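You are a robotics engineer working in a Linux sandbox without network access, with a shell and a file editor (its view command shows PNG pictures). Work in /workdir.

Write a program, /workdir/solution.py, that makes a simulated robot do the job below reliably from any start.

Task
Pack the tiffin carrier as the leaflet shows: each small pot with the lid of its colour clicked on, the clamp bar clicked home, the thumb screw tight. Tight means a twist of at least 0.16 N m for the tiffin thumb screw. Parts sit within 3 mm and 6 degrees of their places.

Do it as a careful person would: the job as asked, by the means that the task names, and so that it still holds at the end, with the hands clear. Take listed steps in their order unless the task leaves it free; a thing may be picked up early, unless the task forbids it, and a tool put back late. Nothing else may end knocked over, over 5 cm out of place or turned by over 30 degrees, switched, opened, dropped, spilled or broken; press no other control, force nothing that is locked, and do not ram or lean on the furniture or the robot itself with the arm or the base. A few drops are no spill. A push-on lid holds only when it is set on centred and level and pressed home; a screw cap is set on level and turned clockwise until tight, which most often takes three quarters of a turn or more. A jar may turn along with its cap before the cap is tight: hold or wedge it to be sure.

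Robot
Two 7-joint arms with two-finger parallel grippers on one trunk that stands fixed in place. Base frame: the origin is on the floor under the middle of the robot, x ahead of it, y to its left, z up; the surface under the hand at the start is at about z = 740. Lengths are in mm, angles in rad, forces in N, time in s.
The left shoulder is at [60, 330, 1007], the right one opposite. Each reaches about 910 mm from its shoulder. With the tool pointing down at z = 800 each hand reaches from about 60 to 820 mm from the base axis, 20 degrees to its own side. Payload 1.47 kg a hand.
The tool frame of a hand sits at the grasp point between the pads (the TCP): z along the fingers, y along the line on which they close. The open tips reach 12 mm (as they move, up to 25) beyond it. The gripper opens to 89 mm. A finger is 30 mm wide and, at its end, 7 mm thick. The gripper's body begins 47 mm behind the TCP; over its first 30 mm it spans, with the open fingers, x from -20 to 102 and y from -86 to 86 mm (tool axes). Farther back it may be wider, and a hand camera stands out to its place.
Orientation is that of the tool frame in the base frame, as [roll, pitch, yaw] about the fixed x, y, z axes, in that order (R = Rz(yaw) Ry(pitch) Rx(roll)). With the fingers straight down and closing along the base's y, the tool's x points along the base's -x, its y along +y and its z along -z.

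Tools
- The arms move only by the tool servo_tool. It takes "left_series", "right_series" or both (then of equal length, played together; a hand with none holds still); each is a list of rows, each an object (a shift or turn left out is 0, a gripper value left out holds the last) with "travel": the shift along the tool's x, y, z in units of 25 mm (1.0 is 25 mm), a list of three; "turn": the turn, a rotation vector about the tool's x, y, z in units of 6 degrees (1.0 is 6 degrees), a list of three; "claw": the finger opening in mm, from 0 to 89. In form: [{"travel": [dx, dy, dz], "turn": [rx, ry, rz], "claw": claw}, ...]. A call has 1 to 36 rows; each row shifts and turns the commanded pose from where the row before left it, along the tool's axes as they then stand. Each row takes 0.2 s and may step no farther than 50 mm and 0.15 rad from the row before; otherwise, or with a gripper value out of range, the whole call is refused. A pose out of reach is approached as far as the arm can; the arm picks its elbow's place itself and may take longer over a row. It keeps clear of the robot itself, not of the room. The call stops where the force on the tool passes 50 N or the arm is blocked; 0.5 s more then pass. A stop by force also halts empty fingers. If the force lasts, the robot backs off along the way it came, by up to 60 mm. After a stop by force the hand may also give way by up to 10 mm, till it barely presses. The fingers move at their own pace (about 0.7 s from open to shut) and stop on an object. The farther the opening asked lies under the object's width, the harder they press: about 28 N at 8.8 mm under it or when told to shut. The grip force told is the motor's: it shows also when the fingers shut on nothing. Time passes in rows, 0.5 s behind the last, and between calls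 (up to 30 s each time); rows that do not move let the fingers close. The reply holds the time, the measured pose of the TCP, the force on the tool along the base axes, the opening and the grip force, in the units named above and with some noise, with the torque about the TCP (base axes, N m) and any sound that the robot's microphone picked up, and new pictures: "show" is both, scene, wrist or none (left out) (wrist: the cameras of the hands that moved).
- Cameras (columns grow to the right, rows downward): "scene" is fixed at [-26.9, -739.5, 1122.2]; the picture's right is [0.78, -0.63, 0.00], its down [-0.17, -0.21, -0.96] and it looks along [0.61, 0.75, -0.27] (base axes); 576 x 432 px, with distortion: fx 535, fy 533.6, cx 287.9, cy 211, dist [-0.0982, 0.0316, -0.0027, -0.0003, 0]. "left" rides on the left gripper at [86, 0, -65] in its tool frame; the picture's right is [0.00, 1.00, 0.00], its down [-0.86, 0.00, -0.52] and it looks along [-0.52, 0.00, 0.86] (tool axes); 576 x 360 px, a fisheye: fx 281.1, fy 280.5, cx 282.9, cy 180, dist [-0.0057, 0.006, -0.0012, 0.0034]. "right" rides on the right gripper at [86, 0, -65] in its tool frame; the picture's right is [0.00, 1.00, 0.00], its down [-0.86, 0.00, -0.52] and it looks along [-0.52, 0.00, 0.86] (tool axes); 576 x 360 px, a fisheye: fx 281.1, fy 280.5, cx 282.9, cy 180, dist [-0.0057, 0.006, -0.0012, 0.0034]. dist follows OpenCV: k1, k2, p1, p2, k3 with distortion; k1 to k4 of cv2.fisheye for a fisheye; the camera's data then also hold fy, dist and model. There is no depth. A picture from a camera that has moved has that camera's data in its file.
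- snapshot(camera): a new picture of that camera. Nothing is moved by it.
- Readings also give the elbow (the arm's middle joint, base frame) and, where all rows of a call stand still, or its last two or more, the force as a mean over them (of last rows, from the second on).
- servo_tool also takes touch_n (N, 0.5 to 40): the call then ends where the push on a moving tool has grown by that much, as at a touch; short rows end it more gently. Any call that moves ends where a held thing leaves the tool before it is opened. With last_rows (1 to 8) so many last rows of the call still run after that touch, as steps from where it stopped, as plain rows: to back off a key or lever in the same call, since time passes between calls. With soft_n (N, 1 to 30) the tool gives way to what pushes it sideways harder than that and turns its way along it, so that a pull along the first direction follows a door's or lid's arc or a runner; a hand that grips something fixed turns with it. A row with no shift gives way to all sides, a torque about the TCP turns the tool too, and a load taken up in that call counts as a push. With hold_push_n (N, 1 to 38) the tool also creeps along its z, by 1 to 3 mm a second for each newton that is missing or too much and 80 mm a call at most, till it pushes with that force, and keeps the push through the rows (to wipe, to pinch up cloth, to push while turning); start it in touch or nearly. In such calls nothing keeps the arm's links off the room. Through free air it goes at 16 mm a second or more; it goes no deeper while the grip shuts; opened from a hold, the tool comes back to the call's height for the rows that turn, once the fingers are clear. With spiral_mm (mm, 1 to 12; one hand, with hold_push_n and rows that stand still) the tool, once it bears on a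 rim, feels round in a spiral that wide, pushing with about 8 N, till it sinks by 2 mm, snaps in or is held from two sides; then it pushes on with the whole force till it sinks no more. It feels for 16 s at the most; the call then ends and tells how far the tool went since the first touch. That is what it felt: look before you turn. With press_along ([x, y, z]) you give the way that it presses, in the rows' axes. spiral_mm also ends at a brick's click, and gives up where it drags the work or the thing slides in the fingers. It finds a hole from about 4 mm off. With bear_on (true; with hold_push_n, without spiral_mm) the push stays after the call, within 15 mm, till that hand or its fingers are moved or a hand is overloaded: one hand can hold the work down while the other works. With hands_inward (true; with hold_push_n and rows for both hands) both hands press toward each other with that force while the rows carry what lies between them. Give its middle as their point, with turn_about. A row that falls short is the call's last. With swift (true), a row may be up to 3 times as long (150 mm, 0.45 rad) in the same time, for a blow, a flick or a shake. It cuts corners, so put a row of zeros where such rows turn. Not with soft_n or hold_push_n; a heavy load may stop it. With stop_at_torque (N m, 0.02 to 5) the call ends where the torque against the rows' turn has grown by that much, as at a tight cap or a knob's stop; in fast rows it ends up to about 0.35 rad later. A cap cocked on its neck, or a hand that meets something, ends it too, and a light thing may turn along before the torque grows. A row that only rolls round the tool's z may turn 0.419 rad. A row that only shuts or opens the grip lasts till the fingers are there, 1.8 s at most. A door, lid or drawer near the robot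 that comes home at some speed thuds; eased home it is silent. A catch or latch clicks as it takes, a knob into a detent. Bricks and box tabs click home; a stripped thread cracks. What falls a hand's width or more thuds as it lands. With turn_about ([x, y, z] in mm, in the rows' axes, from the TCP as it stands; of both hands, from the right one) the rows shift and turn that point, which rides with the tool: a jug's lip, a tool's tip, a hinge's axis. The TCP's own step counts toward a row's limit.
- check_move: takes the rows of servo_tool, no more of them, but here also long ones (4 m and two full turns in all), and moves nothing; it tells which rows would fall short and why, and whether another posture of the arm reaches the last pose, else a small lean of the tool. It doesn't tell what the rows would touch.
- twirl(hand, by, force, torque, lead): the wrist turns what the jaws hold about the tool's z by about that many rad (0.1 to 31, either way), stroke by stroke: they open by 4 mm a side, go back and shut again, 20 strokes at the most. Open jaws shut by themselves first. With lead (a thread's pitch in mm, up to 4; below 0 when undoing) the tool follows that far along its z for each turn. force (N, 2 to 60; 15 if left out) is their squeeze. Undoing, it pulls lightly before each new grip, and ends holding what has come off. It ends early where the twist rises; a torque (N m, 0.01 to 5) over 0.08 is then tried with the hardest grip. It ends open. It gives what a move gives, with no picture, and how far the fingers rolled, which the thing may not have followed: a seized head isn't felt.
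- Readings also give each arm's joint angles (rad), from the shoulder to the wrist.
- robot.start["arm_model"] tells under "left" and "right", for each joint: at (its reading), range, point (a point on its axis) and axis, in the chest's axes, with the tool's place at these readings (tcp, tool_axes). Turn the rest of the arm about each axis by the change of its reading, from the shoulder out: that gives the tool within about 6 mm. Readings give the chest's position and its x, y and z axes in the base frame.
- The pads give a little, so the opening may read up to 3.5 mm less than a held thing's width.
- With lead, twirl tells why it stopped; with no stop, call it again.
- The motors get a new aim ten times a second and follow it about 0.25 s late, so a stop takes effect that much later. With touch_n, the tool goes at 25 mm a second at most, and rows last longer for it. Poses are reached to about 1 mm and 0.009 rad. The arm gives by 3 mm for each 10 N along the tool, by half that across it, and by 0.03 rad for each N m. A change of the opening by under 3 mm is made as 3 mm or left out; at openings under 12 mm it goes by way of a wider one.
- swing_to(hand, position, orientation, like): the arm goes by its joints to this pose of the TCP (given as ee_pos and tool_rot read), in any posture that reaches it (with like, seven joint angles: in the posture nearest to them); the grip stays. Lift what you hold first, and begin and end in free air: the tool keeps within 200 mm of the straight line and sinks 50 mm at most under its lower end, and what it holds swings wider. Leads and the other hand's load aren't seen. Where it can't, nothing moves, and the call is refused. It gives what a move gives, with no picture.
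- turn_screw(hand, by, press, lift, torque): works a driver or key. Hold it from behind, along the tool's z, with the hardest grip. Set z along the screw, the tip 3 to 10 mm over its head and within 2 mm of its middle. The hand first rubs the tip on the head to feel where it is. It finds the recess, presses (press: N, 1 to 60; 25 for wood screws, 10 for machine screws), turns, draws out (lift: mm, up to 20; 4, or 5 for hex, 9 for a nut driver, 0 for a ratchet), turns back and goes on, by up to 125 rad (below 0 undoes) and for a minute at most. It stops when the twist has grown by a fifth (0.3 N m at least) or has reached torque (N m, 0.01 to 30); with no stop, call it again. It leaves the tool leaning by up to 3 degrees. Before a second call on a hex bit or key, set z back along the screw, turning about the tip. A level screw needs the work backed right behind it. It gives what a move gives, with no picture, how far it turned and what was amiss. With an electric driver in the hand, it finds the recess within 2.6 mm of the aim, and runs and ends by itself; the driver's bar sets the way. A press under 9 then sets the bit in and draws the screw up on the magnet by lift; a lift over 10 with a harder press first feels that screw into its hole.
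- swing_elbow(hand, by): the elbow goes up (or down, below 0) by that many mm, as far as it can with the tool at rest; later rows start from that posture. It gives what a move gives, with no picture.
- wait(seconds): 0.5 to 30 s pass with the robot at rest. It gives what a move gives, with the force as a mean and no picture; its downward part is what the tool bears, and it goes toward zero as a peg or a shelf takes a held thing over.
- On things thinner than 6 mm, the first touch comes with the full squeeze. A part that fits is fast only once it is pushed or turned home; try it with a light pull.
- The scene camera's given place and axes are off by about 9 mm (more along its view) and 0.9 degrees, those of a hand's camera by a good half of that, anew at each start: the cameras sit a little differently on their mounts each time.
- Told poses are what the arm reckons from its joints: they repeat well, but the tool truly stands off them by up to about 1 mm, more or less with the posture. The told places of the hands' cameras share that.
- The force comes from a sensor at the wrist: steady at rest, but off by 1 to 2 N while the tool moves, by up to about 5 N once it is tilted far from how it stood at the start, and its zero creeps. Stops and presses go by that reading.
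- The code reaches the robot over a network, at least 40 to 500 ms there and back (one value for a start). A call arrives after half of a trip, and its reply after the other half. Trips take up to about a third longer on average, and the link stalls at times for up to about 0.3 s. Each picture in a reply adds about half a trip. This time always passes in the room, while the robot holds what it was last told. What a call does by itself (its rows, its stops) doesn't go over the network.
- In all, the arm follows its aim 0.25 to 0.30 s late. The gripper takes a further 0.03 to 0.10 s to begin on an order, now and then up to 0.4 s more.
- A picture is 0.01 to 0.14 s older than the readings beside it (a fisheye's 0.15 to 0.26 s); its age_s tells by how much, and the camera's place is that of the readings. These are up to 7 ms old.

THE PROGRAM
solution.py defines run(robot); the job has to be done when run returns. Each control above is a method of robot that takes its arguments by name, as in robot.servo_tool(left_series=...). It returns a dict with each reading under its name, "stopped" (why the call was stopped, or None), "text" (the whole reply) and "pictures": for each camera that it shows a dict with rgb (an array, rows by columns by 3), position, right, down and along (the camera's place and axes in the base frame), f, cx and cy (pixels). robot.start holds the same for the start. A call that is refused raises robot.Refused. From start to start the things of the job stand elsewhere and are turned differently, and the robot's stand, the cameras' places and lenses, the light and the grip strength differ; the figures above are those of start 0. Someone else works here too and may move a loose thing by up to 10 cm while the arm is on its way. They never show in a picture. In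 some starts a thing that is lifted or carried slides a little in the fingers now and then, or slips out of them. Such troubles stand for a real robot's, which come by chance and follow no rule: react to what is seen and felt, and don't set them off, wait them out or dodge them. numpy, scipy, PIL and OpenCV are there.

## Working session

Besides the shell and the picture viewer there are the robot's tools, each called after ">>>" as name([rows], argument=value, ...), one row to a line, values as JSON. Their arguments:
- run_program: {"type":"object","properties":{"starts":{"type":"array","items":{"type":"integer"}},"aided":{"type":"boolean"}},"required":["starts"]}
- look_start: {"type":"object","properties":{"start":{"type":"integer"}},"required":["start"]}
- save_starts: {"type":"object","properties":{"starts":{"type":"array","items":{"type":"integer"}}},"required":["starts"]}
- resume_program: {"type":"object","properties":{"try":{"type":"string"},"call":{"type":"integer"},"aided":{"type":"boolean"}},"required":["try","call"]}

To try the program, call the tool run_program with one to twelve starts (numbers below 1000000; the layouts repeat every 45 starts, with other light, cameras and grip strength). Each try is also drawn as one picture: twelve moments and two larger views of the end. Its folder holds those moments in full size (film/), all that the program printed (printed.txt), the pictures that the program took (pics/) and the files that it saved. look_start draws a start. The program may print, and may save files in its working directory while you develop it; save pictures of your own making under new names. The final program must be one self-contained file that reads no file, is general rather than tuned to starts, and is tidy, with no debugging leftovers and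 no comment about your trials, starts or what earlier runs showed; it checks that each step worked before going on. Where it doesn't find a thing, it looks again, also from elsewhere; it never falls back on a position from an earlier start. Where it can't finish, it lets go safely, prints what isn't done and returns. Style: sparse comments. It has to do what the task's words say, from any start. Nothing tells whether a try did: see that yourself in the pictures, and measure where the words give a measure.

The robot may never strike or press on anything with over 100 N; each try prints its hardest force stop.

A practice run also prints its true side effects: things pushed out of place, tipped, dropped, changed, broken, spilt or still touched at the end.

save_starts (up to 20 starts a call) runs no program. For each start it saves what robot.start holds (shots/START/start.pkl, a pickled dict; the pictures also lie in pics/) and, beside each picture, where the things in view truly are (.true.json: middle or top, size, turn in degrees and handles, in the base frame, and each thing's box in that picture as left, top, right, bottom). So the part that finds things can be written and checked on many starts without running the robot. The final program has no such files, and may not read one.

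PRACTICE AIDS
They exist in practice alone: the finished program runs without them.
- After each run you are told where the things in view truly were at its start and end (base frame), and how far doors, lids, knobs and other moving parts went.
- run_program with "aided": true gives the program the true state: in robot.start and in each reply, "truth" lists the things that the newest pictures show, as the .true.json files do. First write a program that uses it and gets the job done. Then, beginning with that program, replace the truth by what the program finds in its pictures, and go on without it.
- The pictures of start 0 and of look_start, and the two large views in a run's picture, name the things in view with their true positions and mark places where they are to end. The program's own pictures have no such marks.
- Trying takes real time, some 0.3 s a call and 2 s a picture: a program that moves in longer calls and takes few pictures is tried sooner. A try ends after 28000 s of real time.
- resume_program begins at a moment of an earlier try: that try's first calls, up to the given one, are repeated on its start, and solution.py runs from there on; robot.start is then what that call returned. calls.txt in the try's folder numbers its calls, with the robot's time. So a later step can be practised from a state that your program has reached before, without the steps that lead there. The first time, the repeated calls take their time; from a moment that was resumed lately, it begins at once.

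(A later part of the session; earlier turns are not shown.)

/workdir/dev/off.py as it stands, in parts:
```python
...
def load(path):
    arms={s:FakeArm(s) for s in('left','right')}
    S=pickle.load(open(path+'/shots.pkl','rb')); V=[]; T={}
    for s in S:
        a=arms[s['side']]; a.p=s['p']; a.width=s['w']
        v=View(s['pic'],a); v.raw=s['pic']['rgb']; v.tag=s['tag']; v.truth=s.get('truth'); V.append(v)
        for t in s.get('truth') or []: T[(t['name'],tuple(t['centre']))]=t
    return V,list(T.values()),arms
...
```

```bash
cd /workdir && cat src/d_view.py src/f_maps.py; cat dev/dbg.py; cat dev/mk.py; ls runs | tail -20
```

```text
# ---------------------------------------------------------------- pictures

CAMERA_AT = np.array([86.3, 0.0, -64.2])
CAMERA_AXES = np.array([[0, 1, 0], [-0.856, 0, -0.517], [-0.517, 0, 0.856]]).T
OPPONENT = np.array([[0.58, 0.58, 0.58], [1.4, -1.4, 0], [0.8, 0.8, -1.6]], np.float32).T
# Tints are log(R/G), log(G/B), balanced on the board's wood. Colours: least and most hue, least saturation.
WOOD = np.array([0.19, 0.2])
COLOURS = {'red': (-45, 25, 0.2), 'orange': (48, 65.5, 0.55), 'yellow': (66, 100, 0.42), 'green': (105, 180, 0.24)}


def sample(image, pixels):
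    flat = np.asarray(pixels, np.float32).reshape(pixels.shape[0], -1, 2)
    values = cv2.remap(image, flat[..., 0], flat[..., 1], cv2.INTER_LINEAR, borderValue=0)
    return values.reshape(pixels.shape[:-1] + image.shape[2:])


class View:
    """A hand camera's picture; its place follows from the tool's pose and the arm's mount estimate."""

    def __init__(self, picture, arm):
        self.arm, self.p, self.width = arm, arm.p, arm.width
        self.rgb = cv2.GaussianBlur(picture['rgb'].astype(np.float32), (0, 0), 0.6)
        self.colour = self.rgb @ OPPONENT
        self.tint, self.paints = -np.diff(np.log(self.rgb + 8), axis=2), {}
        told = np.array([picture[k] for k in ('right', 'down', 'along')]).T
        self.told_axes = Rotation.from_matrix(told).as_matrix()
        self.R = Rotation.from_matrix(told @ CAMERA_AXES.T).as_matrix()
        self.focal = np.array([picture['f'], picture.get('fy', picture['f'])])
        self.middle = np.array([picture['cx'], picture['cy']])
        self.dist = np.r_[np.array(picture['dist'], float)[:4][::-1], 1.0]
        self.clear = self.clear_pixels()

    @property
    def eye(self):
        return self.p + self.R @ (CAMERA_AT + self.arm.mount[3:6])

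    @property
    def axes(self):
        return self.told_axes @ turn(self.arm.mount[:3])

    def project(self, points):
        d = (np.asarray(points, float) - self.eye) @ self.axes
        r = np.hypot(d[..., 0], d[..., 1]) + 1e-9
        angle = np.arctan2(r, d[..., 2])
        stretch = angle * np.polyval(self.dist, np.minimum(angle, 1.3) ** 2) / r * (1 + self.arm.mount[6])
        return d[..., :2] * stretch[..., None] * self.focal + self.middle

    def read(self, layer, points):
        """The layer's values at these points, and how well each point is seen."""
        pixels = self.project(points)
        weight = (sample(self.clear, pixels) > 0.99) * np.clip((620 - norm(points - self.eye, axis=-1)) / 250, 0, 1)
        return sample(layer, pixels), weight.astype(np.float32)

    def painted(self, colour):
        if colour not in self.paints:
            least, most, saturation = COLOURS[colour]
            u, v = np.moveaxis(self.tint - self.arm.wood + WOOD, 2, 0)
            hue = np.degrees(np.arctan2(v, u))
            share = (hue > least) * (hue < most) * np.clip((np.hypot(u, v) - saturation) / 0.12 + 0.5, 0, 1)
            self.paints[colour] = share.astype(np.float32)
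        return self.paints[colour]

    def blank(self, mask, points):
        points = points[(points - self.eye) @ self.axes[:, 2] > 0.1 * norm(points - self.eye, axis=1)]
        if len(points) > 2:
            cv2.fillConvexPoly(mask, cv2.convexHull(self.project(points).astype(np.int32)), 0)

    def without(self, points):
        """This view with the body that spans these points masked out."""
        view = copy.copy(self)
        view.clear = self.clear.copy()
        self.blank(view.clear, points)
        return view

    def clear_pixels(self):
        """Where the picture shows the room rather than the fingers or the lens's dark corners."""
        rows, columns = self.rgb.shape[:2]
        clear = np.zeros((rows, columns), np.uint8)
        cv2.circle(clear, tuple(self.middle.astype(int).tolist()), 280, 1, -1)
        clear[[0, 1, -2, -1]] = clear[:, [0, 1, -2, -1]] = 0
        half, tip = self.width / 2, tip_depth(self.width)
        margin = 1.0 if self.arm.mount.any() else 5.0
        for side in (-1, 1):
            pad = [(x * (15 + margin), side * (half + y), tip + z) for x in (-1, 1)
                   for y, z in ((-margin, margin), (7 + margin, margin), (-margin, -40), (12 + margin, -40))]
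            link = [(x * (16 + margin), side * y, z) for x in (-1, 1)
                    for y, z in ((half, tip - 38), (half + 32, tip - 38), (half + 40, tip - 52), (0, -55), (50, -75))]
            for part in (pad, link):
                self.blank(clear, self.p + np.array(part) @ self.R.T)
        return clear.astype(np.float32)

    def seek(self, points, tangents, kind, reach):
        """The edge nearest to each point of a curve: its pixel, the curve's normal and the edge's strength."""
        pixels = self.project(points)
        along = self.project(points + tangents * 0.1) - pixels
        along /= norm(along, axis=1, keepdims=True) + 1e-9
        normal = along[:, ::-1] * [1, -1]
        zoom = np.ones(len(points))
        if kind == 'ridge':
            zoom = np.clip(0.8 * self.focal[0] / norm(points - self.eye, axis=1), 1, 2.5)
        offsets = np.arange(-reach - 2, reach + 2.1, 0.5)
        grid = pixels[:, None] + (normal * zoom[:, None])[:, None] * offsets[:, None]
        profile = sum(sample(self.colour, grid + along[:, None] * k) for k in (-1, 0, 1)) / 3
        if kind == 'ridge':
            light = profile[..., 0]
            response = light[:, 4:-4] - 0.7 * np.maximum(light[:, :-8], light[:, 8:]) \
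                - 0.3 * np.minimum(light[:, :-8], light[:, 8:])
        else:
            change = profile[:, 5:-3] - profile[:, 3:-5]
            response = norm(change * ([0.3, 1, 1] if kind == 'hue' else [1, 1, 1]), axis=2)
        offsets = offsets[4:-4]
        peaks = (response[:, 1:-1] >= response[:, :-2]) & (response[:, 1:-1] > response[:, 2:])
        merit = response[:, 1:-1] * peaks * np.exp(-0.7 * (offsets[1:-1] / reach) ** 2)
        best, row = merit.argmax(1) + 1, np.arange(len(points))
        low, top, high = (response[row, best + k] for k in (-1, 0, 1))
        shift = offsets[best] + 0.25 * np.clip((high - low) / np.maximum(2 * top - low - high, 1e-6), -1, 1)
        found = pixels + normal * (shift * zoom)[:, None]
        seen = sample(self.clear, np.stack([pixels, found], 1)).min(1) > 0.99
        strength = np.where(merit.max(1) > 0, np.clip(top / 12, 0, 1), 0)
        return found[seen], normal[seen], strength[seen], seen


# ---------------------------------------------------------------- outlines
# A shape gives its visible curves (points, tangents, kind of edge) for an eye in the thing's own frame.

def arc(radius, z, kind, middle=0.0, half=np.pi, spacing=2.5):
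    angles = middle + np.linspace(-half, half, int(max(6, 2 * half * radius / spacing)), endpoint=False)
    cos, sin = np.cos(angles), np.sin(angles)
    return np.c_[radius * cos, radius * sin, np.full(len(cos), z)], np.c_[-sin, cos, 0 * cos], kind


def line(a, b, kind='step', spacing=2.5):
    a, b = np.array(a, float), np.array(b, float)
    s = np.linspace(0.1, 0.9, int(max(2, norm(b - a) / spacing)))[:, None]
    return a + (b - a) * s, np.tile(unit(b - a), (len(s), 1)), kind


def drum(eye, radius, bottom, top, kind):
    """The silhouette of a cylinder."""
    towards, half = bearing(eye), np.arccos(min(1, radius / max(norm(eye[:2]), 1e-6)))
    spacing = min(2.5, radius / 10)
    curves = [arc(radius, z, kind, towards + np.pi, np.pi - half, spacing) for z, faces in
              ((top, eye[2] > top), (bottom, eye[2] < bottom)) if faces]
    if half > 0.1:
        curves += [arc(radius, z, kind, towards, half, spacing) for z, faces in
                   ((top, eye[2] > top), (bottom, eye[2] < bottom)) if not faces]
        for side in (radius * heading(towards - half), radius * heading(towards + half)):
            curves.append(line(at(side, bottom), at(side, top), kind, spacing))
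    return curves


def residuals(marks, R, p):
    return np.concatenate([((view.project(p + points @ R.T) - found) * normal).sum(1) * weight
                           for view, points, found, normal, weight in marks])


def adjust(misfit, x, scale, stiffness):
    """One robust least-squares step from x, each unknown drawn to zero by its stiffness."""
    error = misfit(x)
    J = np.stack([(misfit(x + 0.05 * nudge) - error) / 0.05 for nudge in np.eye(len(x))], 1)
    step = np.zeros(len(x))
    for _ in range(12):
        weighted = J.T / (1 + ((error + J @ step) / scale) ** 2)
        step = -np.linalg.solve(weighted @ J + stiffness * np.eye(len(x)), weighted @ error + stiffness * x)
    return x + step


def surest(fits):
    return max(fits, key=lambda fit: fit.score)


class Fit:
    """A shape's pose, fitted to the edges in some views. It may shift along x, y, z and turn about them: a, b, c."""

    def __init__(self, views, shape, p, R=None, free='xy', reaches=(8, 4, 2.5, 2), axes=np.eye(3), pivot=0.0):
        self.p, self.R, self.axes, self.pivot = np.array(p, float), np.eye(3) if R is None else R, axes, pivot
        self.score, self.count, self.marks = 0.0, 0, []
        index = ['xyzabc'.index(letter) for letter in free]
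        for reach in reaches:
            self.marks = self.gather(views, shape, reach)
            self.count = sum(len(mark[1]) for mark in self.marks)
            if self.count < 12:
                self.score = 0.0
                return
            x = adjust(lambda x: residuals(self.marks, *self.moved(index, x)), np.zeros(len(index)), reach / 4, 0.02)
            self.R, self.p = self.moved(index, x)
            weight = np.concatenate([mark[4] for mark in self.marks])
            self.score = np.mean(weight * (np.abs(residuals(self.marks, self.R, self.p)) < 0.9 * weight))

    def doubted(self):
        """Marks the fit down, so that one with fewer freedoms wins where it does about as well."""
        self.score -= 0.06
        return self

    def moved(self, index, x):
        change = np.zeros(6)
        change[index] = x
        R = turn(self.axes @ change[3:] / 50) @ self.R
        return R, self.p + self.axes @ change[:3] + (self.R[:, 2] - R[:, 2]) * self.pivot

    def gather(self, views, shape, reach):
        marks = []
        for view in views:
            curves, own = shape(self.R.T @ (view.eye - self.p)), []
            for kind in sorted({curve[2] for curve in curves}):
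                points, tangents = (np.vstack([curve[k] for curve in curves if curve[2] == kind]) for k in (0, 1))
                found, normal, weight, seen = view.seek(self.p + points @ self.R.T, tangents @ self.R.T, kind, reach)
                own.append((points[seen], found, normal, weight))
            marks.append((view, *map(np.concatenate, zip(*own))))
        return [mark for mark in marks if len(mark[1])]


# ---------------------------------------------------------------- maps of where a thing may lie

CELL = 2.0


def ground(middle, half):
    x, y = (m + np.arange(-h, h + 1, CELL) for m, h in zip(middle[:2], np.broadcast_to(half, 2)))
    return np.stack(np.broadcast_arrays(x[:, None], y[None], middle[2]), -1)


def correlate(image, kernel):
    return cv2.filter2D(image.astype(np.float32), -1, kernel.astype(np.float32), borderType=cv2.BORDER_CONSTANT)


def edge_maps(views, points, curves, yaws=(0.0,)):
    """How well the edges, seen from above, follow a flat outline laid at each point, for each yaw."""
    outline, tangents = (np.vstack([curve[k] for curve in curves]) for k in (0, 1))
    layers = 0
    for view in views:
        image, weight = view.read(view.colour, points + UP * outline[:, 2].mean())
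        weight = cv2.erode(weight, np.ones((3, 3)))
        along_x, along_y = np.gradient(image, axis=(0, 1))
        edge = ((along_x + 1j * along_y) ** 2).sum(-1)
        edge *= weight / (np.abs(edge) + 60)
        layers = layers + np.dstack([edge.real, edge.imag, weight])
    layers = cv2.GaussianBlur(layers, (0, 0), 1.0)
    size, maps = int(norm(outline[:, :2], axis=1).max() / CELL) + 1, []
    for yaw in yaws:
        cells = np.round((outline @ spin(yaw).T)[:, :2] / CELL).astype(int) + size
        angle = 2 * (bearing(tangents.T) + yaw)
        kernel = np.zeros((2 * size + 1, 2 * size + 1, 3))
        np.add.at(kernel, tuple(cells.T), np.c_[-np.cos(angle), -np.sin(angle), np.ones(len(angle))] / len(angle))
        real, imaginary, weight = (correlate(layers[..., k], kernel[..., k]) for k in range(3))
        maps.append((real + imaginary) / (weight + 0.3))
    return np.array(maps)


def colour_map(views, points, colour, radius, levels):
    """How much of a stack of discs at each point has this colour."""
    disc = norm(ground(np.zeros(3), 20), axis=-1) <= radius
    votes = weights = 0
    for view in views:
        layer = view.painted(colour)
        for level in levels:
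            image, weight = view.read(layer, points + UP * level)
            votes, weights = votes + image * weight, weights + weight
    return correlate(votes, disc) / (correlate(weights, disc) + 0.2 * disc.sum() * len(levels))


def peaks(score, points, apart, count, least):
    score = score.copy()
    for _ in range(count):
        best = np.unravel_index(score.argmax(), score.shape)
        if score[best] < least:
            return
        yield best
        score[norm(points - points[best], axis=-1) < apart] = 0


def average(views, layers, points):
    """The weighted mean over the views of a layer along the last axis but one of the points."""
    values, weights = zip(*(view.read(layer, points) for view, layer in zip(views, layers)))
    return (np.array(values) * weights).sum((0, -1)) / (np.sum(weights, (0, -1)) + 1e-3)


def ridges(views, points, across):
    """How much brighter each row of points is than what lies beside it."""
    light = [view.colour[..., 0] for view in views]
    on, left, right = (average(views, light, points + k * across) for k in (0, -1, 1))
    return (on - (left + right) / 2) / (np.median(on) + 10)


# ======== dev wrapper
import pickle, base64, time, traceback
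np.set_printoptions(precision=1, suppress=True, linewidth=220)
SHOTS=[]; TRUTH={}; LOG=open('log.txt','w'); NCALL=[0]
def log(*a): print(*a,file=LOG); LOG.flush()
def both(*a): print(*a); log(*a)
_call=Arm.call
def call(self,control,**args):
    r=_call(self,control,**args); NCALL[0]+=1
    seen=set()
    for t in r.get('truth') or []:
        if t['name'] not in seen: TRUTH[t['name']]=[]
        seen.add(t['name']); TRUTH[t['name']].append(t)
    n=len(args.get(self.side+'_series',[]))
    extra=[l[:110] for l in r['text'].split('\n') if not l.startswith(('left_','right_','chest','clock','stopped','stops so','picture')) and 'joints allow' not in l and l.strip()]
    log(f"  c{NCALL[0]} {self.side[0]} {control[:5]} n{n}",{k:v for k,v in args.items() if 'series' not in k and k!='hand'} or '','p',self.p,'yaw %.0f lean %.0f'%(np.degrees(wrap(yaw_of(self.R))),np.degrees(np.arccos(np.clip(-self.R[2,2],-1,1)))),'F',self.force,'T%.2f'%self.reading('torque')[2],'w',self.width,self.reading('grasp_force'),'q7 %.1f'%self.q[6],'E%d,%d,%d'%tuple(self.reading('elbow')),(r['stopped'] or '')[:90],extra or '')
    if control=='twirl': log('     TEXT',r['text'].split('right_elbow' if self.side=='right' else 'left_elbow')[-1].replace('\n',' | ')[-200:])
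    if args.get('show'):
        pic=dict(r['pictures'][self.side])
        SHOTS.append(dict(tag=f'c{NCALL[0]}',side=self.side,pic=pic,p=self.p,R=self.R,w=self.width,truth=r.get('truth'),mount=self.mount.copy(),wood=self.wood))
        log('  shot',len(SHOTS)-1)
    return r
Arm.call=call
NAME={'lid':'tiffin lid','clamp bar':'tiffin clamp bar','thumb screw':'tiffin thumb screw','frame':'tiffin frame','first laddoo':'laddoo','second laddoo':'laddoo'}
def err(t,p=None,R=None):
    p=t.p if p is None else p; R=t.R if R is None else R
    if p is None: return 'MISSING'
    c=p+R[:,2]*{Screw:-12,Bar:8,Frame:104}.get(type(t),t.height/2)
    tilt=np.degrees(np.arccos(np.clip(R[2,2],-1,1)))
    ts=TRUTH.get(NAME.get(t.name,t.name))
    if not ts: return f'{p} tilt {tilt:.0f}'
    x=min(ts,key=lambda x:norm((x['centre']-c)[:2]))
    dy=wrap(np.degrees(bearing(R[:,0]))-x['yaw'],180) if isinstance(t,(Tin,Bar,Frame)) else 0
    return f"{p} err {c-x['centre']} dyaw {dy:.1f} tilt {tilt:.0f}/{x['tilt']}"
def wrapm(cls,name,after):
    f=getattr(cls,name)
    def g(self,*a,**k):
        r=f(self,*a,**k); after(self,r,*a,**k); return r
    setattr(cls,name,g)
wrapm(Thing,'take',lambda s,r,fit:log('    take',s.name,err(s),'sc %.2f n %d'%(fit.score,fit.count)))
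wrapm(Hold,'measure',lambda s,r,v:log('    hold',s.thing.name,s.p,'ax',np.degrees(s.R[:2,2]),err(s.thing,*s.pose)))
wrapm(Job,'choose_grasp',lambda s,r,arm,t,f:log('     grasp',t.name,(g:=r[0]).p,'yaw %.0f lean %.0f'%(np.degrees(wrap(yaw_of(g.R))),np.degrees(np.arcsin(g.R[2,0]))),g.direct,g.width,'room %.1f'%r[1]))
wrapm(Scene,'still_there',lambda s,r,t,*v:r or log('    NOT THERE',t.name,err(t)))
wrapm(Scene,'search',lambda s,r,ts,*a,**k:log('    search',[t.name for t in ts] if len(ts)<3 else 'all','missing',[t.name for t in r]))
wrapm(Scene,'follow_carrier',lambda s,r,v:log('    carrier',r,s.top.name,err(s.top)))
wrapm(Job,'nested',lambda s,r,t,*a:log('    nested',r,LASTFIT[0],err(t)))
wrapm(Job,'in_compartment',lambda s,r,t,sh,a:log('    compartment',r,t.p-s.compartment(a),err(t)))
LASTFIT=[None]
wrapm(Job,'touch',lambda s,r,p,R:log('    touch',p,'met %.1f'%r))
wrapm(Job,'find_inside',lambda s,r,t,*a:isinstance(t,Cap) and log('    capoff',t.name,(t.p-s.compartment(0 if 'pickle' in t.name else np.pi))[:2]))
wrapm(Job,'lower',lambda s,r,p,*a:log('    lower',r,'want',p,'got',s.hold.pose[0]))
for nm in ('hunt','set_aside'):
    def mk(nm,f):
        def g(self,*a): both('  !!',nm,*[getattr(x,'name','') for x in a]); return f(self,*a)
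        return g
    setattr(Job,nm,mk(nm,getattr(Job,nm)))
_init=Trouble.__init__
Trouble.__init__=lambda s,*a:(both('  !! TROUBLE',NCALL[0],str(a[0])[:100]),_init(s,*a))[1]
def dump(job):
    b=job.scene.board
    if b is not None: b.marks=[]
    return dict(scene={k:v for k,v in job.scene.__dict__.items()},arms=[(a.mount,a.wood) for a in job.arms],arm=job.arm and job.arm.side)
def plain(job):
    s=job.scene; allt=[s.frame]+s.tins+s.pots+s.caps+s.laddoos+[s.lid,s.bar,s.screw]
    return dict(things={t.name:(t.p,t.R) for t in allt},packed=[t.name for t in s.packed],board=(s.board.p,s.board.R),arms=[(a.mount,a.wood) for a in job.arms],arm=job.arm and job.arm.side)
def restore(job,d):
    s=job.scene; allt={t.name:t for t in [s.frame]+s.loose}
    for n,(p,R) in d['things'].items(): allt[n].p,allt[n].R=p,R
    for n in d['packed']: s.pack(allt[n])
    s.board=Fit([],board_shape,*d['board']); s.screw.holder=s.board.p+s.board.R@FIXTURES[0][:3]
    for a,(m,w) in zip(job.arms,d['arms']): a.mount,a.wood=m,w
    job.arm={'left':job.left,'right':job.right,None:None}[d['arm']]
STATES={}
_steps=Job.steps
def steps(job):
    out=[]; L=_steps(job); first=0
    if RESUME:
        first,c,d=pickle.loads(base64.b64decode(RESUME)); restore(job,d); NCALL[0]=c
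    for k,(words,f,args,vital) in enumerate(L):
        def g(*a,k=k,f=f,words=words):
            log('STEP',k,words); t=time.time()
            r=f(*a)
            STATES[k+1]=(k+1,NCALL[0],plain(job)); pickle.dump(STATES,open('states.pkl','wb'))
            if k==0:
                for a_ in job.arms: log('    mount',a_.mount*[573,573,573,10,10,10,1000]/10)
                for t_ in [job.scene.frame]+job.scene.loose: log('    found',t_.name,err(t_))
            log('DONE',k,'call',NCALL[0],'%.0fs'%(time.time()-t),err(a[0]) if a else '')
            return r
        if first<=k<LAST: out.append(Step(words,g,args,vital))
    return out
Job.steps=steps
_run=run
def run(robot):
    t=time.time()
    try: _run(robot)
    except Exception: both(traceback.format_exc()[-900:])
    both('steps done',max(STATES,default=0),'calls',NCALL[0],'shots',len(SHOTS),'%.0fs'%(time.time()-t))
    for s in SHOTS: s['pic']={k:v for k,v in s['pic'].items()}
    pickle.dump(SHOTS,open('shots.pkl','wb'))

_fit=Fit.__init__
def fit_init(self,views,shape,p,R=None,free='xy',reaches=(8,4,2.5,2),axes=np.eye(3),pivot=0.0):
    _fit(self,views,shape,p,R,free,reaches,axes,pivot)
    if 'zab' in free: LASTFIT[0]=(self.p,np.degrees(self.R[:2,2]),round(self.score,2))
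    if axes is not None and not np.allclose(axes,np.eye(3)):
        log('      fit',free,reaches[0],'sc %.2f n %d'%(self.score,self.count),'dp',axes.T@(self.p-p),'dr',np.degrees(axes.T@rotvec(self.R@R.T)))
Fit.__init__=fit_init
import sys,glob,pickle,base64,py_compile
# usage: mk.py final | mk.py [last] [run step]
src=''.join(open(f).read() for f in sorted(glob.glob('/workdir/src/*.py')))
a=sys.argv[1:]
if a!=['final']:
    res=None
    if len(a)>1:
        st=pickle.load(open(glob.glob(f'/workdir/runs/{a[1]}*')[0]+'/states.pkl','rb'))[int(a[2])]
        res=base64.b64encode(pickle.dumps(st)).decode(); print('resume at call',st[1])
    src+=f'\nRESUME={res!r}\nLAST={a[0] if a else 99}\n'+open('/workdir/dev/dbg.py').read()
import os
if os.environ.get('EXP'): src+=open('/workdir/dev/exp.py').read()
open('/workdir/solution.py','w').write(src); py_compile.compile('/workdir/solution.py',doraise=True)
036_start19
036_start58
037_start16
038_start19
039_start49
039_start59
039_start60
039_start61
039_start64
040_start59
041_start59
042_start59
043_start45
043_start46
043_start47
043_start48
043_start51
043_start52
043_start53
043_start55
```

```bash
cd /workdir && grep -n "TROUBLE\|STEP\|!!" runs/043_start47/log.txt | head -40; n=$(grep -n "set_aside" runs/043_start47/log.txt | head -1 | cut -d: -f1); sed -n "$((n-14)),$((n+22))p" runs/043_start47/log.txt | cut -c1-260
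```

```text
1:STEP 0 the frame found
100:STEP 1 the rice tin in the frame
148:STEP 2 the dal tin in the frame
196:STEP 3 the egg curry tin in the frame
244:STEP 4 the divided tin in the frame
291:STEP 5 the pickle pot in its compartment
337:STEP 6 the chutney pot in its compartment
382:STEP 7 the pickle pot lid clicked on
403:  !! set_aside
408:  !! set_aside
413:  !! set_aside
418:  !! set_aside
423:  !! set_aside
428:  !! set_aside
433:  !! set_aside
438:  !! set_aside
443:  !! set_aside
448:  !! set_aside
453:  !! set_aside
458:  !! set_aside
  c190 r servo n4  p [348.3 157.1 876.5] yaw -30 lean 30 F [ 0.   0.1 -0.2] T-0.04 w 51.6 0.0 q7 -0.9 E217,-187,1215  
  c191 r servo n1 {'show': 'wrist'} p [348.4 157.  876.6] yaw -30 lean 30 F [ 0.2 -0.2 -0.2] T-0.02 w 51.6 0.0 q7 -0.9 E217,-187,1215  
  shot 53
    take pickle pot lid [350.3 156.  752. ] err [-0.7 -0.  -0.2] dyaw 0.0 tilt 0/0 sc 0.85 n 143
     grasp pickle pot lid [348.2 157.2 781.9] yaw -30 lean -30 False 39.5 room 10.0
  c192 r servo n2  p [348.2 157.4 820.3] yaw -30 lean 30 F [0.2 0.  0.3] T-0.01 w 51.6 0.1 q7 -0.8 E232,-174,1193  
  c193 r servo n1 {'show': 'wrist'} p [348.1 156.9 820. ] yaw -30 lean 30 F [ 0.2 -0.4 -0.4] T0.00 w 51.6 0.1 q7 -0.8 E232,-174,1193  
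  shot 54
    take pickle pot lid [350.4 156.4 752. ] err [-0.6  0.4 -0.2] dyaw 0.0 tilt 0/0 sc 0.96 n 136
     grasp pickle pot lid [348.2 157.6 781.9] yaw -30 lean -30 False 39.5 room 10.0
  c194 r servo n3 {'touch_n': 8} p [348.9 157.3 805.8] yaw -30 lean 30 F [ 0.1 -0.4 -0.4] T0.00 w 51.6 0.0 q7 -0.8 E235,-171,1187  
  c195 r servo n8 {'touch_n': 5} p [348.3 157.3 781.8] yaw -30 lean 30 F [ 0.  -0.3 -0.4] T-0.01 w 51.6 0.0 q7 -0.7 E239,-165,1177  
  c196 r servo n1  p [348.2 157.4 782.1] yaw -30 lean 30 F [-0.2 -0.1  0. ] T-0.01 w 39.6 16.8 q7 -0.7 E240,-166,1177  
  c197 r servo n4  p [348.3 157.6 806.9] yaw -30 lean 30 F [ 0.2  0.  -0.6] T-0.03 w 39.6 16.9 q7 -0.8 E235,-172,1189  
  !! set_aside
  c198 r servo n7  p [ 348.2  157.1 1005.2] yaw -30 lean 30 F [ 0.4 -0.3 -0.7] T-0.01 w 39.6 16.3 q7 -1.0 E190,-202,1242  
  c199 r servo n12  p [ 301.7  191.3 1004.9] yaw -92 lean 23 F [ 0.3 -0.2 -0.6] T-0.03 w 39.6 17.0 q7 -0.3 E163,-74,1120  ['right hand out of reach, approached as far as the arm can: row 9 (row 9: the arm is stretched; short by 5.0 mm']
  c200 r servo n4  p [299.  193.7 985. ] yaw -96 lean 24 F [ 0.8  0.3 -1.1] T-0.06 w 39.6 16.7 q7 -0.1 E180,-90,1137  ['right hand out of reach, approached as far as the arm can: row 1 (row 1: the arm would meet the other arm; sho']
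  c201 r servo n36 {'touch_n': 4.5} p [298.9 193.6 984.9] yaw -96 lean 24 F [ 0.4  0.1 -0.7] T-0.05 w 39.6 16.3 q7 -0.1 E180,-89,1135  ['right hand out of reach, approached as far as the arm can: row 2 (row 2: the arm would meet the other arm; sho']
  !! set_aside
  c202 r servo n1  p [297.9 192.7 995.7] yaw -96 lean 24 F [ 0.  -0.1 -0.8] T-0.03 w 39.6 16.8 q7 -0.2 E162,-71,1111  ['right hand out of reach, approached as far as the arm can: row 1 (row 1: the arm is stretched; short by 9.0 mm']
  c203 r servo n4  p [297.2 192.4 995.1] yaw -97 lean 24 F [ 0.2 -0.1 -0.7] T-0.04 w 39.6 16.8 q7 -0.2 E164,-73,1115  ['right hand out of reach, approached as far as the arm can: row 1 (row 1: the arm is stretched; short by 5.0 mm']
  c204 r servo n4  p [296.7 193.  988.3] yaw -98 lean 24 F [-0.4  0.  -1.2] T0.03 w 39.6 16.7 q7 -0.2 E162,-68,1106  ['right hand out of reach, approached as far as the arm can: row 1 (row 1: the arm would meet the other arm; sho']
  c205 r servo n36 {'touch_n': 4.5} p [296.3 193.4 987.9] yaw -98 lean 24 F [-0.3 -0.3 -0.9] T0.01 w 39.6 16.6 q7 -0.2 E162,-68,1106  ['right hand out of reach, approached as far as the arm can: row 36 (row 36: the arm would meet the other arm; s']
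  !! set_aside
  c206 r servo n1  p [294.8 191.1 995.1] yaw -98 lean 24 F [ 0.  -0.4 -0.9] T-0.01 w 39.6 16.8 q7 -0.2 E161,-71,1111  ['right hand out of reach, approached as far as the arm can: row 1 (row 1: the arm is stretched; short by 10.0 m']
  c207 r servo n3  p [294.7 191.1 994.9] yaw -98 lean 24 F [ 0.  -0.1 -0.5] T-0.02 w 39.6 16.9 q7 -0.2 E165,-75,1118  ['right hand out of reach, approached as far as the arm can: row 1 (row 1: the arm is stretched; short by 7.0 mm']
  c208 r servo n4  p [293.6 192.5 986.6] yaw -100 lean 25 F [ 0.1 -0.4 -1.1] T-0.02 w 39.6 16.5 q7 -0.2 E162,-68,1104  ['right hand out of reach, approached as far as the arm can: row 1 (row 1: the arm would meet the other arm; sho']
  c209 r servo n36 {'touch_n': 4.5} p [293.5 192.4 986.1] yaw -100 lean 25 F [ 0.1  0.  -0.7] T-0.02 w 39.6 16.8 q7 -0.2 E162,-68,1104  ['right hand out of reach, approached as far as the arm can: row 29 (row 29: the arm would meet the other arm; s']
  !! set_aside
  c210 r servo n1  p [292.1 191.1 994.9] yaw -100 lean 24 F [ 0.2 -0.3 -0.6] T-0.04 w 39.6 17.0 q7 -0.1 E166,-77,1121  ['right hand out of reach, approached as far as the arm can: row 1 (row 1: the arm is stretched; short by 10.0 m']
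  c211 r servo n3  p [292.2 191.  994.5] yaw -100 lean 24 F [ 0.1 -0.3 -0.7] T-0.03 w 39.6 16.6 q7 -0.1 E167,-75,1120  ['right hand out of reach, approached as far as the arm can: row 1 (row 1: the arm is stretched; short by 7.0 mm']
  c212 r servo n4  p [291.  191.9 985.7] yaw -101 lean 25 F [-0.3 -0.2 -1.1] T-0.01 w 39.6 16.3 q7 -0.1 E161,-65,1098  ['right hand out of reach, approached as far as the arm can: row 1 (row 1: the arm would meet the other arm; sho']
  c213 r servo n36 {'touch_n': 4.5} p [291.1 191.8 985.7] yaw -101 lean 25 F [-0.3 -0.1 -1. ] T-0.01 w 39.6 16.3 q7 -0.1 E161,-65,1098  ['right hand out of reach, approached as far as the arm can: row 11 (row 11: the arm would meet the other arm; s']
  !! set_aside
  c214 r servo n1  p [289.8 190.2 993.9] yaw -101 lean 25 F [-0.1 -0.3 -0.9] T-0.03 w 39.6 16.7 q7 -0.1 E163,-70,1109  ['right hand out of reach, approached as far as the arm can: row 1 (row 1: the arm is stretched; short by 11.0 m']
  c215 r servo n3  p [290.3 189.7 993.9] yaw -102 lean 25 F [ 0.   0.2 -0.8] T-0.03 w 39.6 16.9 q7 -0.1 E167,-75,1117  ['right hand out of reach, approached as far as the arm can: row 1 (row 1: the arm is stretched; short by 7.0 mm']
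```

```bash
cd /workdir && grep -n "TROUBLE\|STEP\|!!" runs/043_start51/log.txt | head -30; n=$(grep -n "STEP 3" runs/043_start51/log.txt | head -1 | cut -d: -f1); sed -n "$((n+10)),$((n+75))p" runs/043_start51/log.txt | cut -c1-220
```

```text
1:STEP 0 the frame found
100:STEP 1 the rice tin in the frame
121:  !! set_aside
178:STEP 2 the dal tin in the frame
229:STEP 3 the egg curry tin in the frame
404:  !! TROUBLE 197 the egg curry tin does not go into its place
405:  !! set_aside
415:STEP 3 the egg curry tin in the frame
526:STEP 4 the divided tin in the frame
647:STEP 5 the pickle pot in its compartment
693:STEP 6 the chutney pot in its compartment
737:STEP 7 the pickle pot lid clicked on
796:STEP 8 the chutney pot lid clicked on
857:STEP 9 the closed pots centred
911:STEP 10 the first laddoo in its place
955:STEP 11 the second laddoo in its place
1000:STEP 12 the pots still in their places
1015:STEP 13 the lid on
1064:STEP 14 the clamp bar clicked home
1123:STEP 15 the thumb screw in the bar
1175:STEP 16 the thumb screw tight
    take egg curry tin [356.8 368.4 752. ] err [-0.2 -0.6  0.5] dyaw -0.1 tilt 0/0 sc 0.99 n 366
     grasp egg curry tin [301.5 378.3 805.6] yaw -100 lean 0 True 5.7 room 35.5
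  c121 l servo n2  p [301.8 378.2 843. ] yaw -100 lean 0 F [ 0.2 -0.3  0.6] T0.01 w 20.4 0.1 q7 1.2 E-64,305,1276  
  c122 l servo n1 {'show': 'wrist'} p [301.9 378.2 843.3] yaw -100 lean 0 F [ 0.2 -0.3  0.7] T0.02 w 20.4 0.1 q7 1.2 E-64,305,1276  
  shot 35
    take egg curry tin [356.9 368.6 752. ] err [-0.1 -0.4  0.5] dyaw -0.1 tilt 0/0 sc 0.95 n 318
     grasp egg curry tin [301.6 378.5 805.6] yaw -100 lean 0 True 5.7 room 35.5
  c123 l servo n3 {'touch_n': 8} p [301.9 378.7 830.4] yaw -100 lean 0 F [-0.1 -0.1  0.7] T0.02 w 20.4 0.1 q7 1.2 E-52,307,1281  
  c124 l servo n9 {'touch_n': 5} p [302.6 378.5 805.3] yaw -100 lean 0 F [ 0.2 -0.1  0.5] T0.01 w 20.4 0.2 q7 1.2 E-21,312,1293  
  c125 l servo n1  p [302.6 378.5 805.5] yaw -100 lean 0 F [0.2 0.  0.6] T0.01 w 20.4 0.1 q7 1.2 E-23,313,1292  
  c126 l servo n1  p [301.4 378.8 805.1] yaw -100 lean 0 F [ 0.3 -0.1  0.6] T0.01 w 20.4 0.0 q7 1.2 E-23,313,1292  
  c127 l servo n1  p [301.4 378.8 805.1] yaw -100 lean 0 F [-0.3 -0.2  1.8] T-0.03 w 5.5 27.1 q7 1.2 E-23,313,1292  
  c128 l servo n4  p [301.5 378.3 830.2] yaw -100 lean 0 F [-0.1 -0.3 -2.6] T0.00 w 5.5 27.3 q7 1.2 E-51,306,1282  
  c129 l servo n7  p [ 301.1  378.1 1025.5] yaw -100 lean 0 F [-0.1 -0.2 -2.2] T0.01 w 5.5 27.9 q7 1.2 E-116,294,1244  
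  c130 l servo n14  p [ 441.9   -9.5 1025.5] yaw -92 lean 0 F [ 0.  -0.3 -2.3] T0.00 w 5.5 27.3 q7 2.4 E141,293,1290  
  c131 l servo n1 {'show': 'wrist'} p [ 442.2   -8.9 1025.9] yaw -92 lean 0 F [ 0.  -0.3 -2.2] T0.00 w 5.5 27.7 q7 2.4 E140,293,1290  
  shot 36
      fit zabc 8 sc 0.39 n 124 dp [-2.7  1.6  5.8] dr [-2.6 -4.2  2.1]
      fit zabc 22 sc 0.79 n 131 dp [ 0.6 -0.6 13.6] dr [1.  0.9 3.4]
      fit zabc 5 sc 0.09 n 121 dp [-0.  -0.  -0.6] dr [-0.6  0.5 -2.3]
    hold egg curry tin [ 0.6 55.7 66.6] ax [-0.9  0.9] [498.2 -10.  959.6] err [ 1.4 -1.4 -1.9] dyaw 0.1 tilt 1/3
    carrier False dal tin [515.7 -10.3 798.3] err [-1.3 -0.3  0.8] dyaw 17.7 tilt 0/0
  c132 l servo n1  p [ 442.    -8.8 1040.5] yaw -92 lean 0 F [-0.1 -0.3 -2.3] T0.01 w 5.5 27.3 q7 2.3 E139,293,1292  
  c133 l servo n1  p [ 459.   -11.8 1037.1] yaw -88 lean 1 F [ 0.2 -0.2 -2.4] T0.01 w 5.5 27.5 q7 2.4 E153,293,1287  
  c134 l servo n1 {'show': 'wrist'} p [ 458.8  -11.7 1037.4] yaw -88 lean 1 F [ 0.1 -0.2 -2.3] T0.01 w 5.5 27.2 q7 2.4 E152,293,1287  
  shot 37
      fit zabc 8 sc 0.78 n 132 dp [ 0.1 -0.4  0.3] dr [ 0.4  0.1 -0.3]
      fit zabc 22 sc 0.79 n 132 dp [ 0.1 -0.4  0.3] dr [ 0.4  0.1 -0.3]
      fit zabc 5 sc 0.77 n 130 dp [-0.  -0.   0.6] dr [ 0.3  0.  -0.3]
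    hold egg curry tin [ 0.6 55.7 67.1] ax [-1.   1.2] [515.5 -10.4 971.1] err [ 1.6 -1.5 -2.4] dyaw -0.3 tilt 0/3
    carrier True dal tin [515.7 -10.3 798.3] err [-1.3 -0.3  0.8] dyaw 17.7 tilt 0/0
  c135 l servo n3 {'touch_n': 4.5} p [ 458.6  -11.4 1030.4] yaw -88 lean 1 F [ 0.1 -0.3 -2.2] T0.01 w 5.5 27.7 q7 2.4 E150,293,1287  
  c136 l servo n13 {'touch_n': 3.5} p [ 459.   -11.5 1018.2] yaw -89 lean 2 F [-0.1 -0.6 -2.2] T0.01 w 5.5 27.7 q7 2.4 E151,293,1288  
  c137 l servo n35 {'touch_n': 4.5} p [458.  -12.2 995.1] yaw -89 lean 2 F [-0.3 -0.2 -1.4] T0.04 w 5.5 27.7 q7 2.4 E154,293,1286 stopped in row 10 (left hand): the force on the tool changed by as much as was asked; the 
    lower False want [515.7 -10.8 838.3] got [515.3 -11.6 929.3]
  c138 l servo n2  p [ 458.   -11.9 1037.6] yaw -89 lean 2 F [ 0.3 -0.1 -2.7] T0.00 w 5.5 26.9 q7 2.4 E149,292,1289  
  c139 l servo n1  p [ 459.4  -11.  1038. ] yaw -88 lean 1 F [-0.2 -0.1 -2.2] T0.01 w 5.5 27.4 q7 2.4 E149,293,1288  
  c140 l servo n1 {'show': 'wrist'} p [ 459.   -11.4 1037.9] yaw -88 lean 1 F [-0.2 -0.4 -2.3] T0.01 w 5.5 27.1 q7 2.4 E149,293,1288  
  shot 38
      fit zabc 8 sc 0.82 n 130 dp [-1.2 -0.1 -0.7] dr [ 0.1 -1.4  0.1]
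      fit zabc 22 sc 0.82 n 130 dp [-1.2 -0.1 -0.7] dr [ 0.1 -1.4  0.1]
      fit zabc 5 sc 0.79 n 131 dp [-0.   0.  -0.6] dr [-0.4 -0.3 -0.3]
    hold egg curry tin [ 0.6 55.7 66.5] ax [-0.7  0.8] [515.9 -10.3 972.5] err [ 0.8 -0.2 -2.1] dyaw 1.0 tilt 0/3
    carrier True dal tin [515.7 -10.3 798.3] err [-1.3 -0.3  0.8] dyaw 17.7 tilt 0/0
  c141 l servo n3 {'touch_n': 4.5} p [ 459.6   -9.9 1029.9] yaw -89 lean 1 F [ 0.  -0.3 -2.3] T0.01 w 5.5 27.1 q7 2.4 E151,293,1288  
  c142 l servo n13 {'touch_n': 3.5} p [ 459.5   -9.8 1017.9] yaw -89 lean 1 F [ 0.1 -0.1 -2.2] T0.01 w 5.5 26.7 q7 2.4 E154,292,1287  
  c143 l servo n35 {'touch_n': 4.5} p [459.3 -10.3 996. ] yaw -89 lean 1 F [ 0.1 -0.1 -2.1] T0.02 w 5.5 28.0 q7 2.4 E157,292,1286 stopped in row 10 (left hand): the force on the tool changed by as much as was asked; the 
    lower False want [515.7  -9.5 838.3] got [515.6  -9.2 930.1]
  c144 l servo n2  p [ 459.5  -10.6 1038. ] yaw -89 lean 1 F [ 0.2 -0.2 -2.6] T0.01 w 5.5 27.1 q7 2.4 E153,291,1287  
  c145 l servo n1  p [ 459.1  -11.7 1038.4] yaw -89 lean 1 F [ 0.2 -0.3 -2.3] T0.00 w 5.5 27.3 q7 2.4 E152,291,1287  
  c146 l servo n1 {'show': 'wrist'} p [ 459.2  -11.6 1038.4] yaw -89 lean 1 F [ 0.2 -0.3 -2.3] T0.01 w 5.5 27.4 q7 2.4 E152,291,1287  
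  shot 39
      fit zabc 8 sc 0.82 n 132 dp [-0.9 -0.2 -0.2] dr [ 0.2 -1.1  0.4]
      fit zabc 22 sc 0.83 n 132 dp [-1.  -0.2 -0.2] dr [ 0.2 -1.1  0.4]
      fit zabc 5 sc 0.76 n 132 dp [-0.   0.  -0.1] dr [-0.1 -0.2 -0.1]
    hold egg curry tin [ 0.6 55.7 66.3] ax [-0.4  0.6] [515.7 -10.5 972.8] err [ 1.7 -0.5 -1.7] dyaw 0.6 tilt 0/3
    carrier True dal tin [515.7 -10.3 798.3] err [-1.3 -0.3  0.8] dyaw 17.7 tilt 0/0
  c147 l servo n3 {'touch_n': 4.5} p [ 459.8  -13.1 1030.6] yaw -89 lean 1 F [ 0.1 -0.2 -2.2] T0.02 w 5.5 27.0 q7 2.4 E154,291,1286  
  c148 l servo n13 {'touch_n': 3.5} p [ 459.3  -12.8 1017.9] yaw -89 lean 1 F [-0.2  0.  -2.2] T0.00 w 5.5 27.3 q7 2.4 E155,290,1286  
  c149 l servo n35 {'touch_n': 4.5} p [459.4 -13.7 996.3] yaw -89 lean 1 F [-0.4  0.1 -2. ] T0.04 w 5.5 27.6 q7 2.4 E158,291,1284 stopped in row 10 (left hand): the force on the tool changed by as much as was asked; the 
    lower False want [515.6 -12.1 838.3] got [515.9 -12.5 930.7]
  c150 l servo n2  p [ 460.   -13.3 1038.3] yaw -89 lean 1 F [ 0.2 -0.1 -2.1] T0.00 w 5.5 27.3 q7 2.4 E154,290,1287  
  c151 l servo n1  p [ 460.3  -11.3 1037.6] yaw -89 lean 1 F [ 0.  -0.2 -2.5] T0.01 w 5.5 27.6 q7 2.4 E151,290,1287  
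  c152 l servo n1 {'show': 'wrist'} p [ 460.2  -11.3 1037.6] yaw -89 lean 1 F [-0.1 -0.2 -2.4] T0.02 w 5.5 27.4 q7 2.4 E151,290,1287  
  shot 40
      fit zabc 8 sc 0.83 n 130 dp [-1.  -0.5 -0.2] dr [ 0.6 -1.2  0.4]
```

```bash
cd /workdir && grep -l "meet the other arm" runs/0[34]*/log.txt; grep -c "out of reach" runs/04*/log.txt runs/039*/log.txt; python3 -c "
import pickle,numpy as np
s=pickle.load(open('shots/0/start.pkl','rb'))
m=s['arm_model']['left']
T=np.array(m['tool_axes']).T
for p in m['point']: print(np.round((np.array(p)-m['tcp'])@T,1))
"; cat dev/w2.py dev/ed.py; grep -h "found frame" runs/04*/log.txt runs/039*/log.txt runs/03[0-8]*/log.txt | cut -c1-50 | sort -u | head -40
```

```text
runs/043_start47/log.txt
runs/040_start59/log.txt:4
runs/041_start59/log.txt:0
runs/042_start59/log.txt:0
runs/043_start45/log.txt:0
runs/043_start46/log.txt:0
runs/043_start47/log.txt:43
runs/043_start48/log.txt:0
runs/043_start51/log.txt:0
runs/043_start52/log.txt:0
runs/043_start53/log.txt:1
runs/043_start55/log.txt:0
runs/039_start49/log.txt:0
runs/039_start59/log.txt:0
runs/039_start60/log.txt:0
runs/039_start61/log.txt:0
runs/039_start64/log.txt:0
[298.6 172.5  78.8]
[298.6 172.5  78.8]
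[ 365.9  296.7 -177.9]
[ 327.3  269.8 -201.1]
[  57.    50.4 -246.8]
[  57.    50.4 -246.8]
[  -0.    -0.  -149.8]
import sys; sys.path.insert(0,'dev')
from u5 import *
def crop(v,p,k=5,box=420):
    im=cv2.resize(np.clip((v.raw/255.)**0.7*255,0,255).astype(np.uint8),None,fx=k,fy=k,interpolation=cv2.INTER_CUBIC)
    c=(v.project(np.array([p],float))[0]*k).astype(int); im=np.pad(im,((box,box),(box,box),(0,0)))
    return im[c[1]+box//2:c[1]+box+box//2,c[0]+box//2:c[0]+box+box//2][::-1,::-1].copy()
if __name__=='__main__':
    ims=[]
    V={v.tag:v for v in views('036_start16')}
    for t in ('c391','c393'): ims.append(crop(V[t],[370,-232,767],6))
    for run in ('036_start18','036_start17','034_start12'):
        V=views(run); c=[v for v in V if 'tiffin thumb screw' in v.truth and v.p[2]<830 and norm(v.p[:2]-v.truth['tiffin thumb screw']['centre'][:2])<30]
        ims.append(crop(c[0],c[0].truth['tiffin thumb screw']['centre'],4))
    V={v.tag:v for v in views('036_start18')}; v=V['c439']; ims.append(crop(v,v.truth['tiffin thumb screw']['centre'],3))
    V={v.tag:v for v in views('036_start19')}
    for t in ('c353','c364'): ims.append(crop(V[t],[451,110,915],2))
    sheet(ims,'dev/a.png',4,0.9)
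def sub(f,a,b):
    f='/workdir/src/'+f; s=open(f).read(); assert s.count(a)==1,(f,a,s.count(a)); open(f,'w').write(s.replace(a,b))
def span(f,a,b,new):
    f='/workdir/src/'+f; s=open(f).read(); i=s.index(a); j=s.index(b,i+1) if b else len(s); open(f,'w').write(s[:i]+new+s[j:])
    found frame [449.2  90.1 752. ] err [-0.8  0.1
    found frame [449.3 140.1 752. ] err [-0.7  0.1
    found frame [449.5  89.8 752. ] err [-0.5 -0.2
    found frame [449.7  40.6 752. ] err [-0.3  0.6
    found frame [449.8  90.4 752. ] err [-0.2  0.4
    found frame [449.9  40.4 752. ] err [-0.1  0.4
    found frame [449.9 139.4 752. ] err [-0.1 -0.6
    found frame [450.   39.5 752. ] err [ 0.  -0.5
    found frame [450.   89.6 752. ] err [ 0.  -0.4
    found frame [450.   90.3 752. ] err [0.  0.3 0
    found frame [450.  -10.1 752. ] err [-0.  -0.1
    found frame [450.  138.7 752. ] err [-0.  -1.3
    found frame [450.1  41.2 752. ] err [0.1 1.2 0
    found frame [450.2  89.5 752. ] err [ 0.2 -0.5
    found frame [450.2 140.  752. ] err [0.2 0.  0
    found frame [450.3 139.9 752. ] err [ 0.3 -0.1
    found frame [450.4  -9.7 752. ] err [0.4 0.3 0
    found frame [499.4  -9.7 752. ] err [-0.6  0.3
    found frame [499.5  89.2 752. ] err [-0.5 -0.8
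    found frame [499.6  -9.9 752. ] err [-0.4  0.1
    found frame [499.8 -10.  752. ] err [-0.2  0. 
    found frame [500.   40.1 752. ] err [-0.   0.1
    found frame [500.2  -9.9 752. ] err [0.2 0.1 0
    found frame [500.2  39.8 752. ] err [ 0.2 -0.2
    found frame [500.5  40.7 752. ] err [0.5 0.7 0
    found frame [549.2  90.9 752. ] err [-0.8  0.9
    found frame [549.4  40.3 752. ] err [-0.6  0.3
    found frame [550.5  90.5 752. ] err [0.5 0.5 0
    found frame [550.6  90.6 752. ] err [0.6 0.6 0
    found frame [600.6  39.2 752. ] err [ 0.6 -0.8
```

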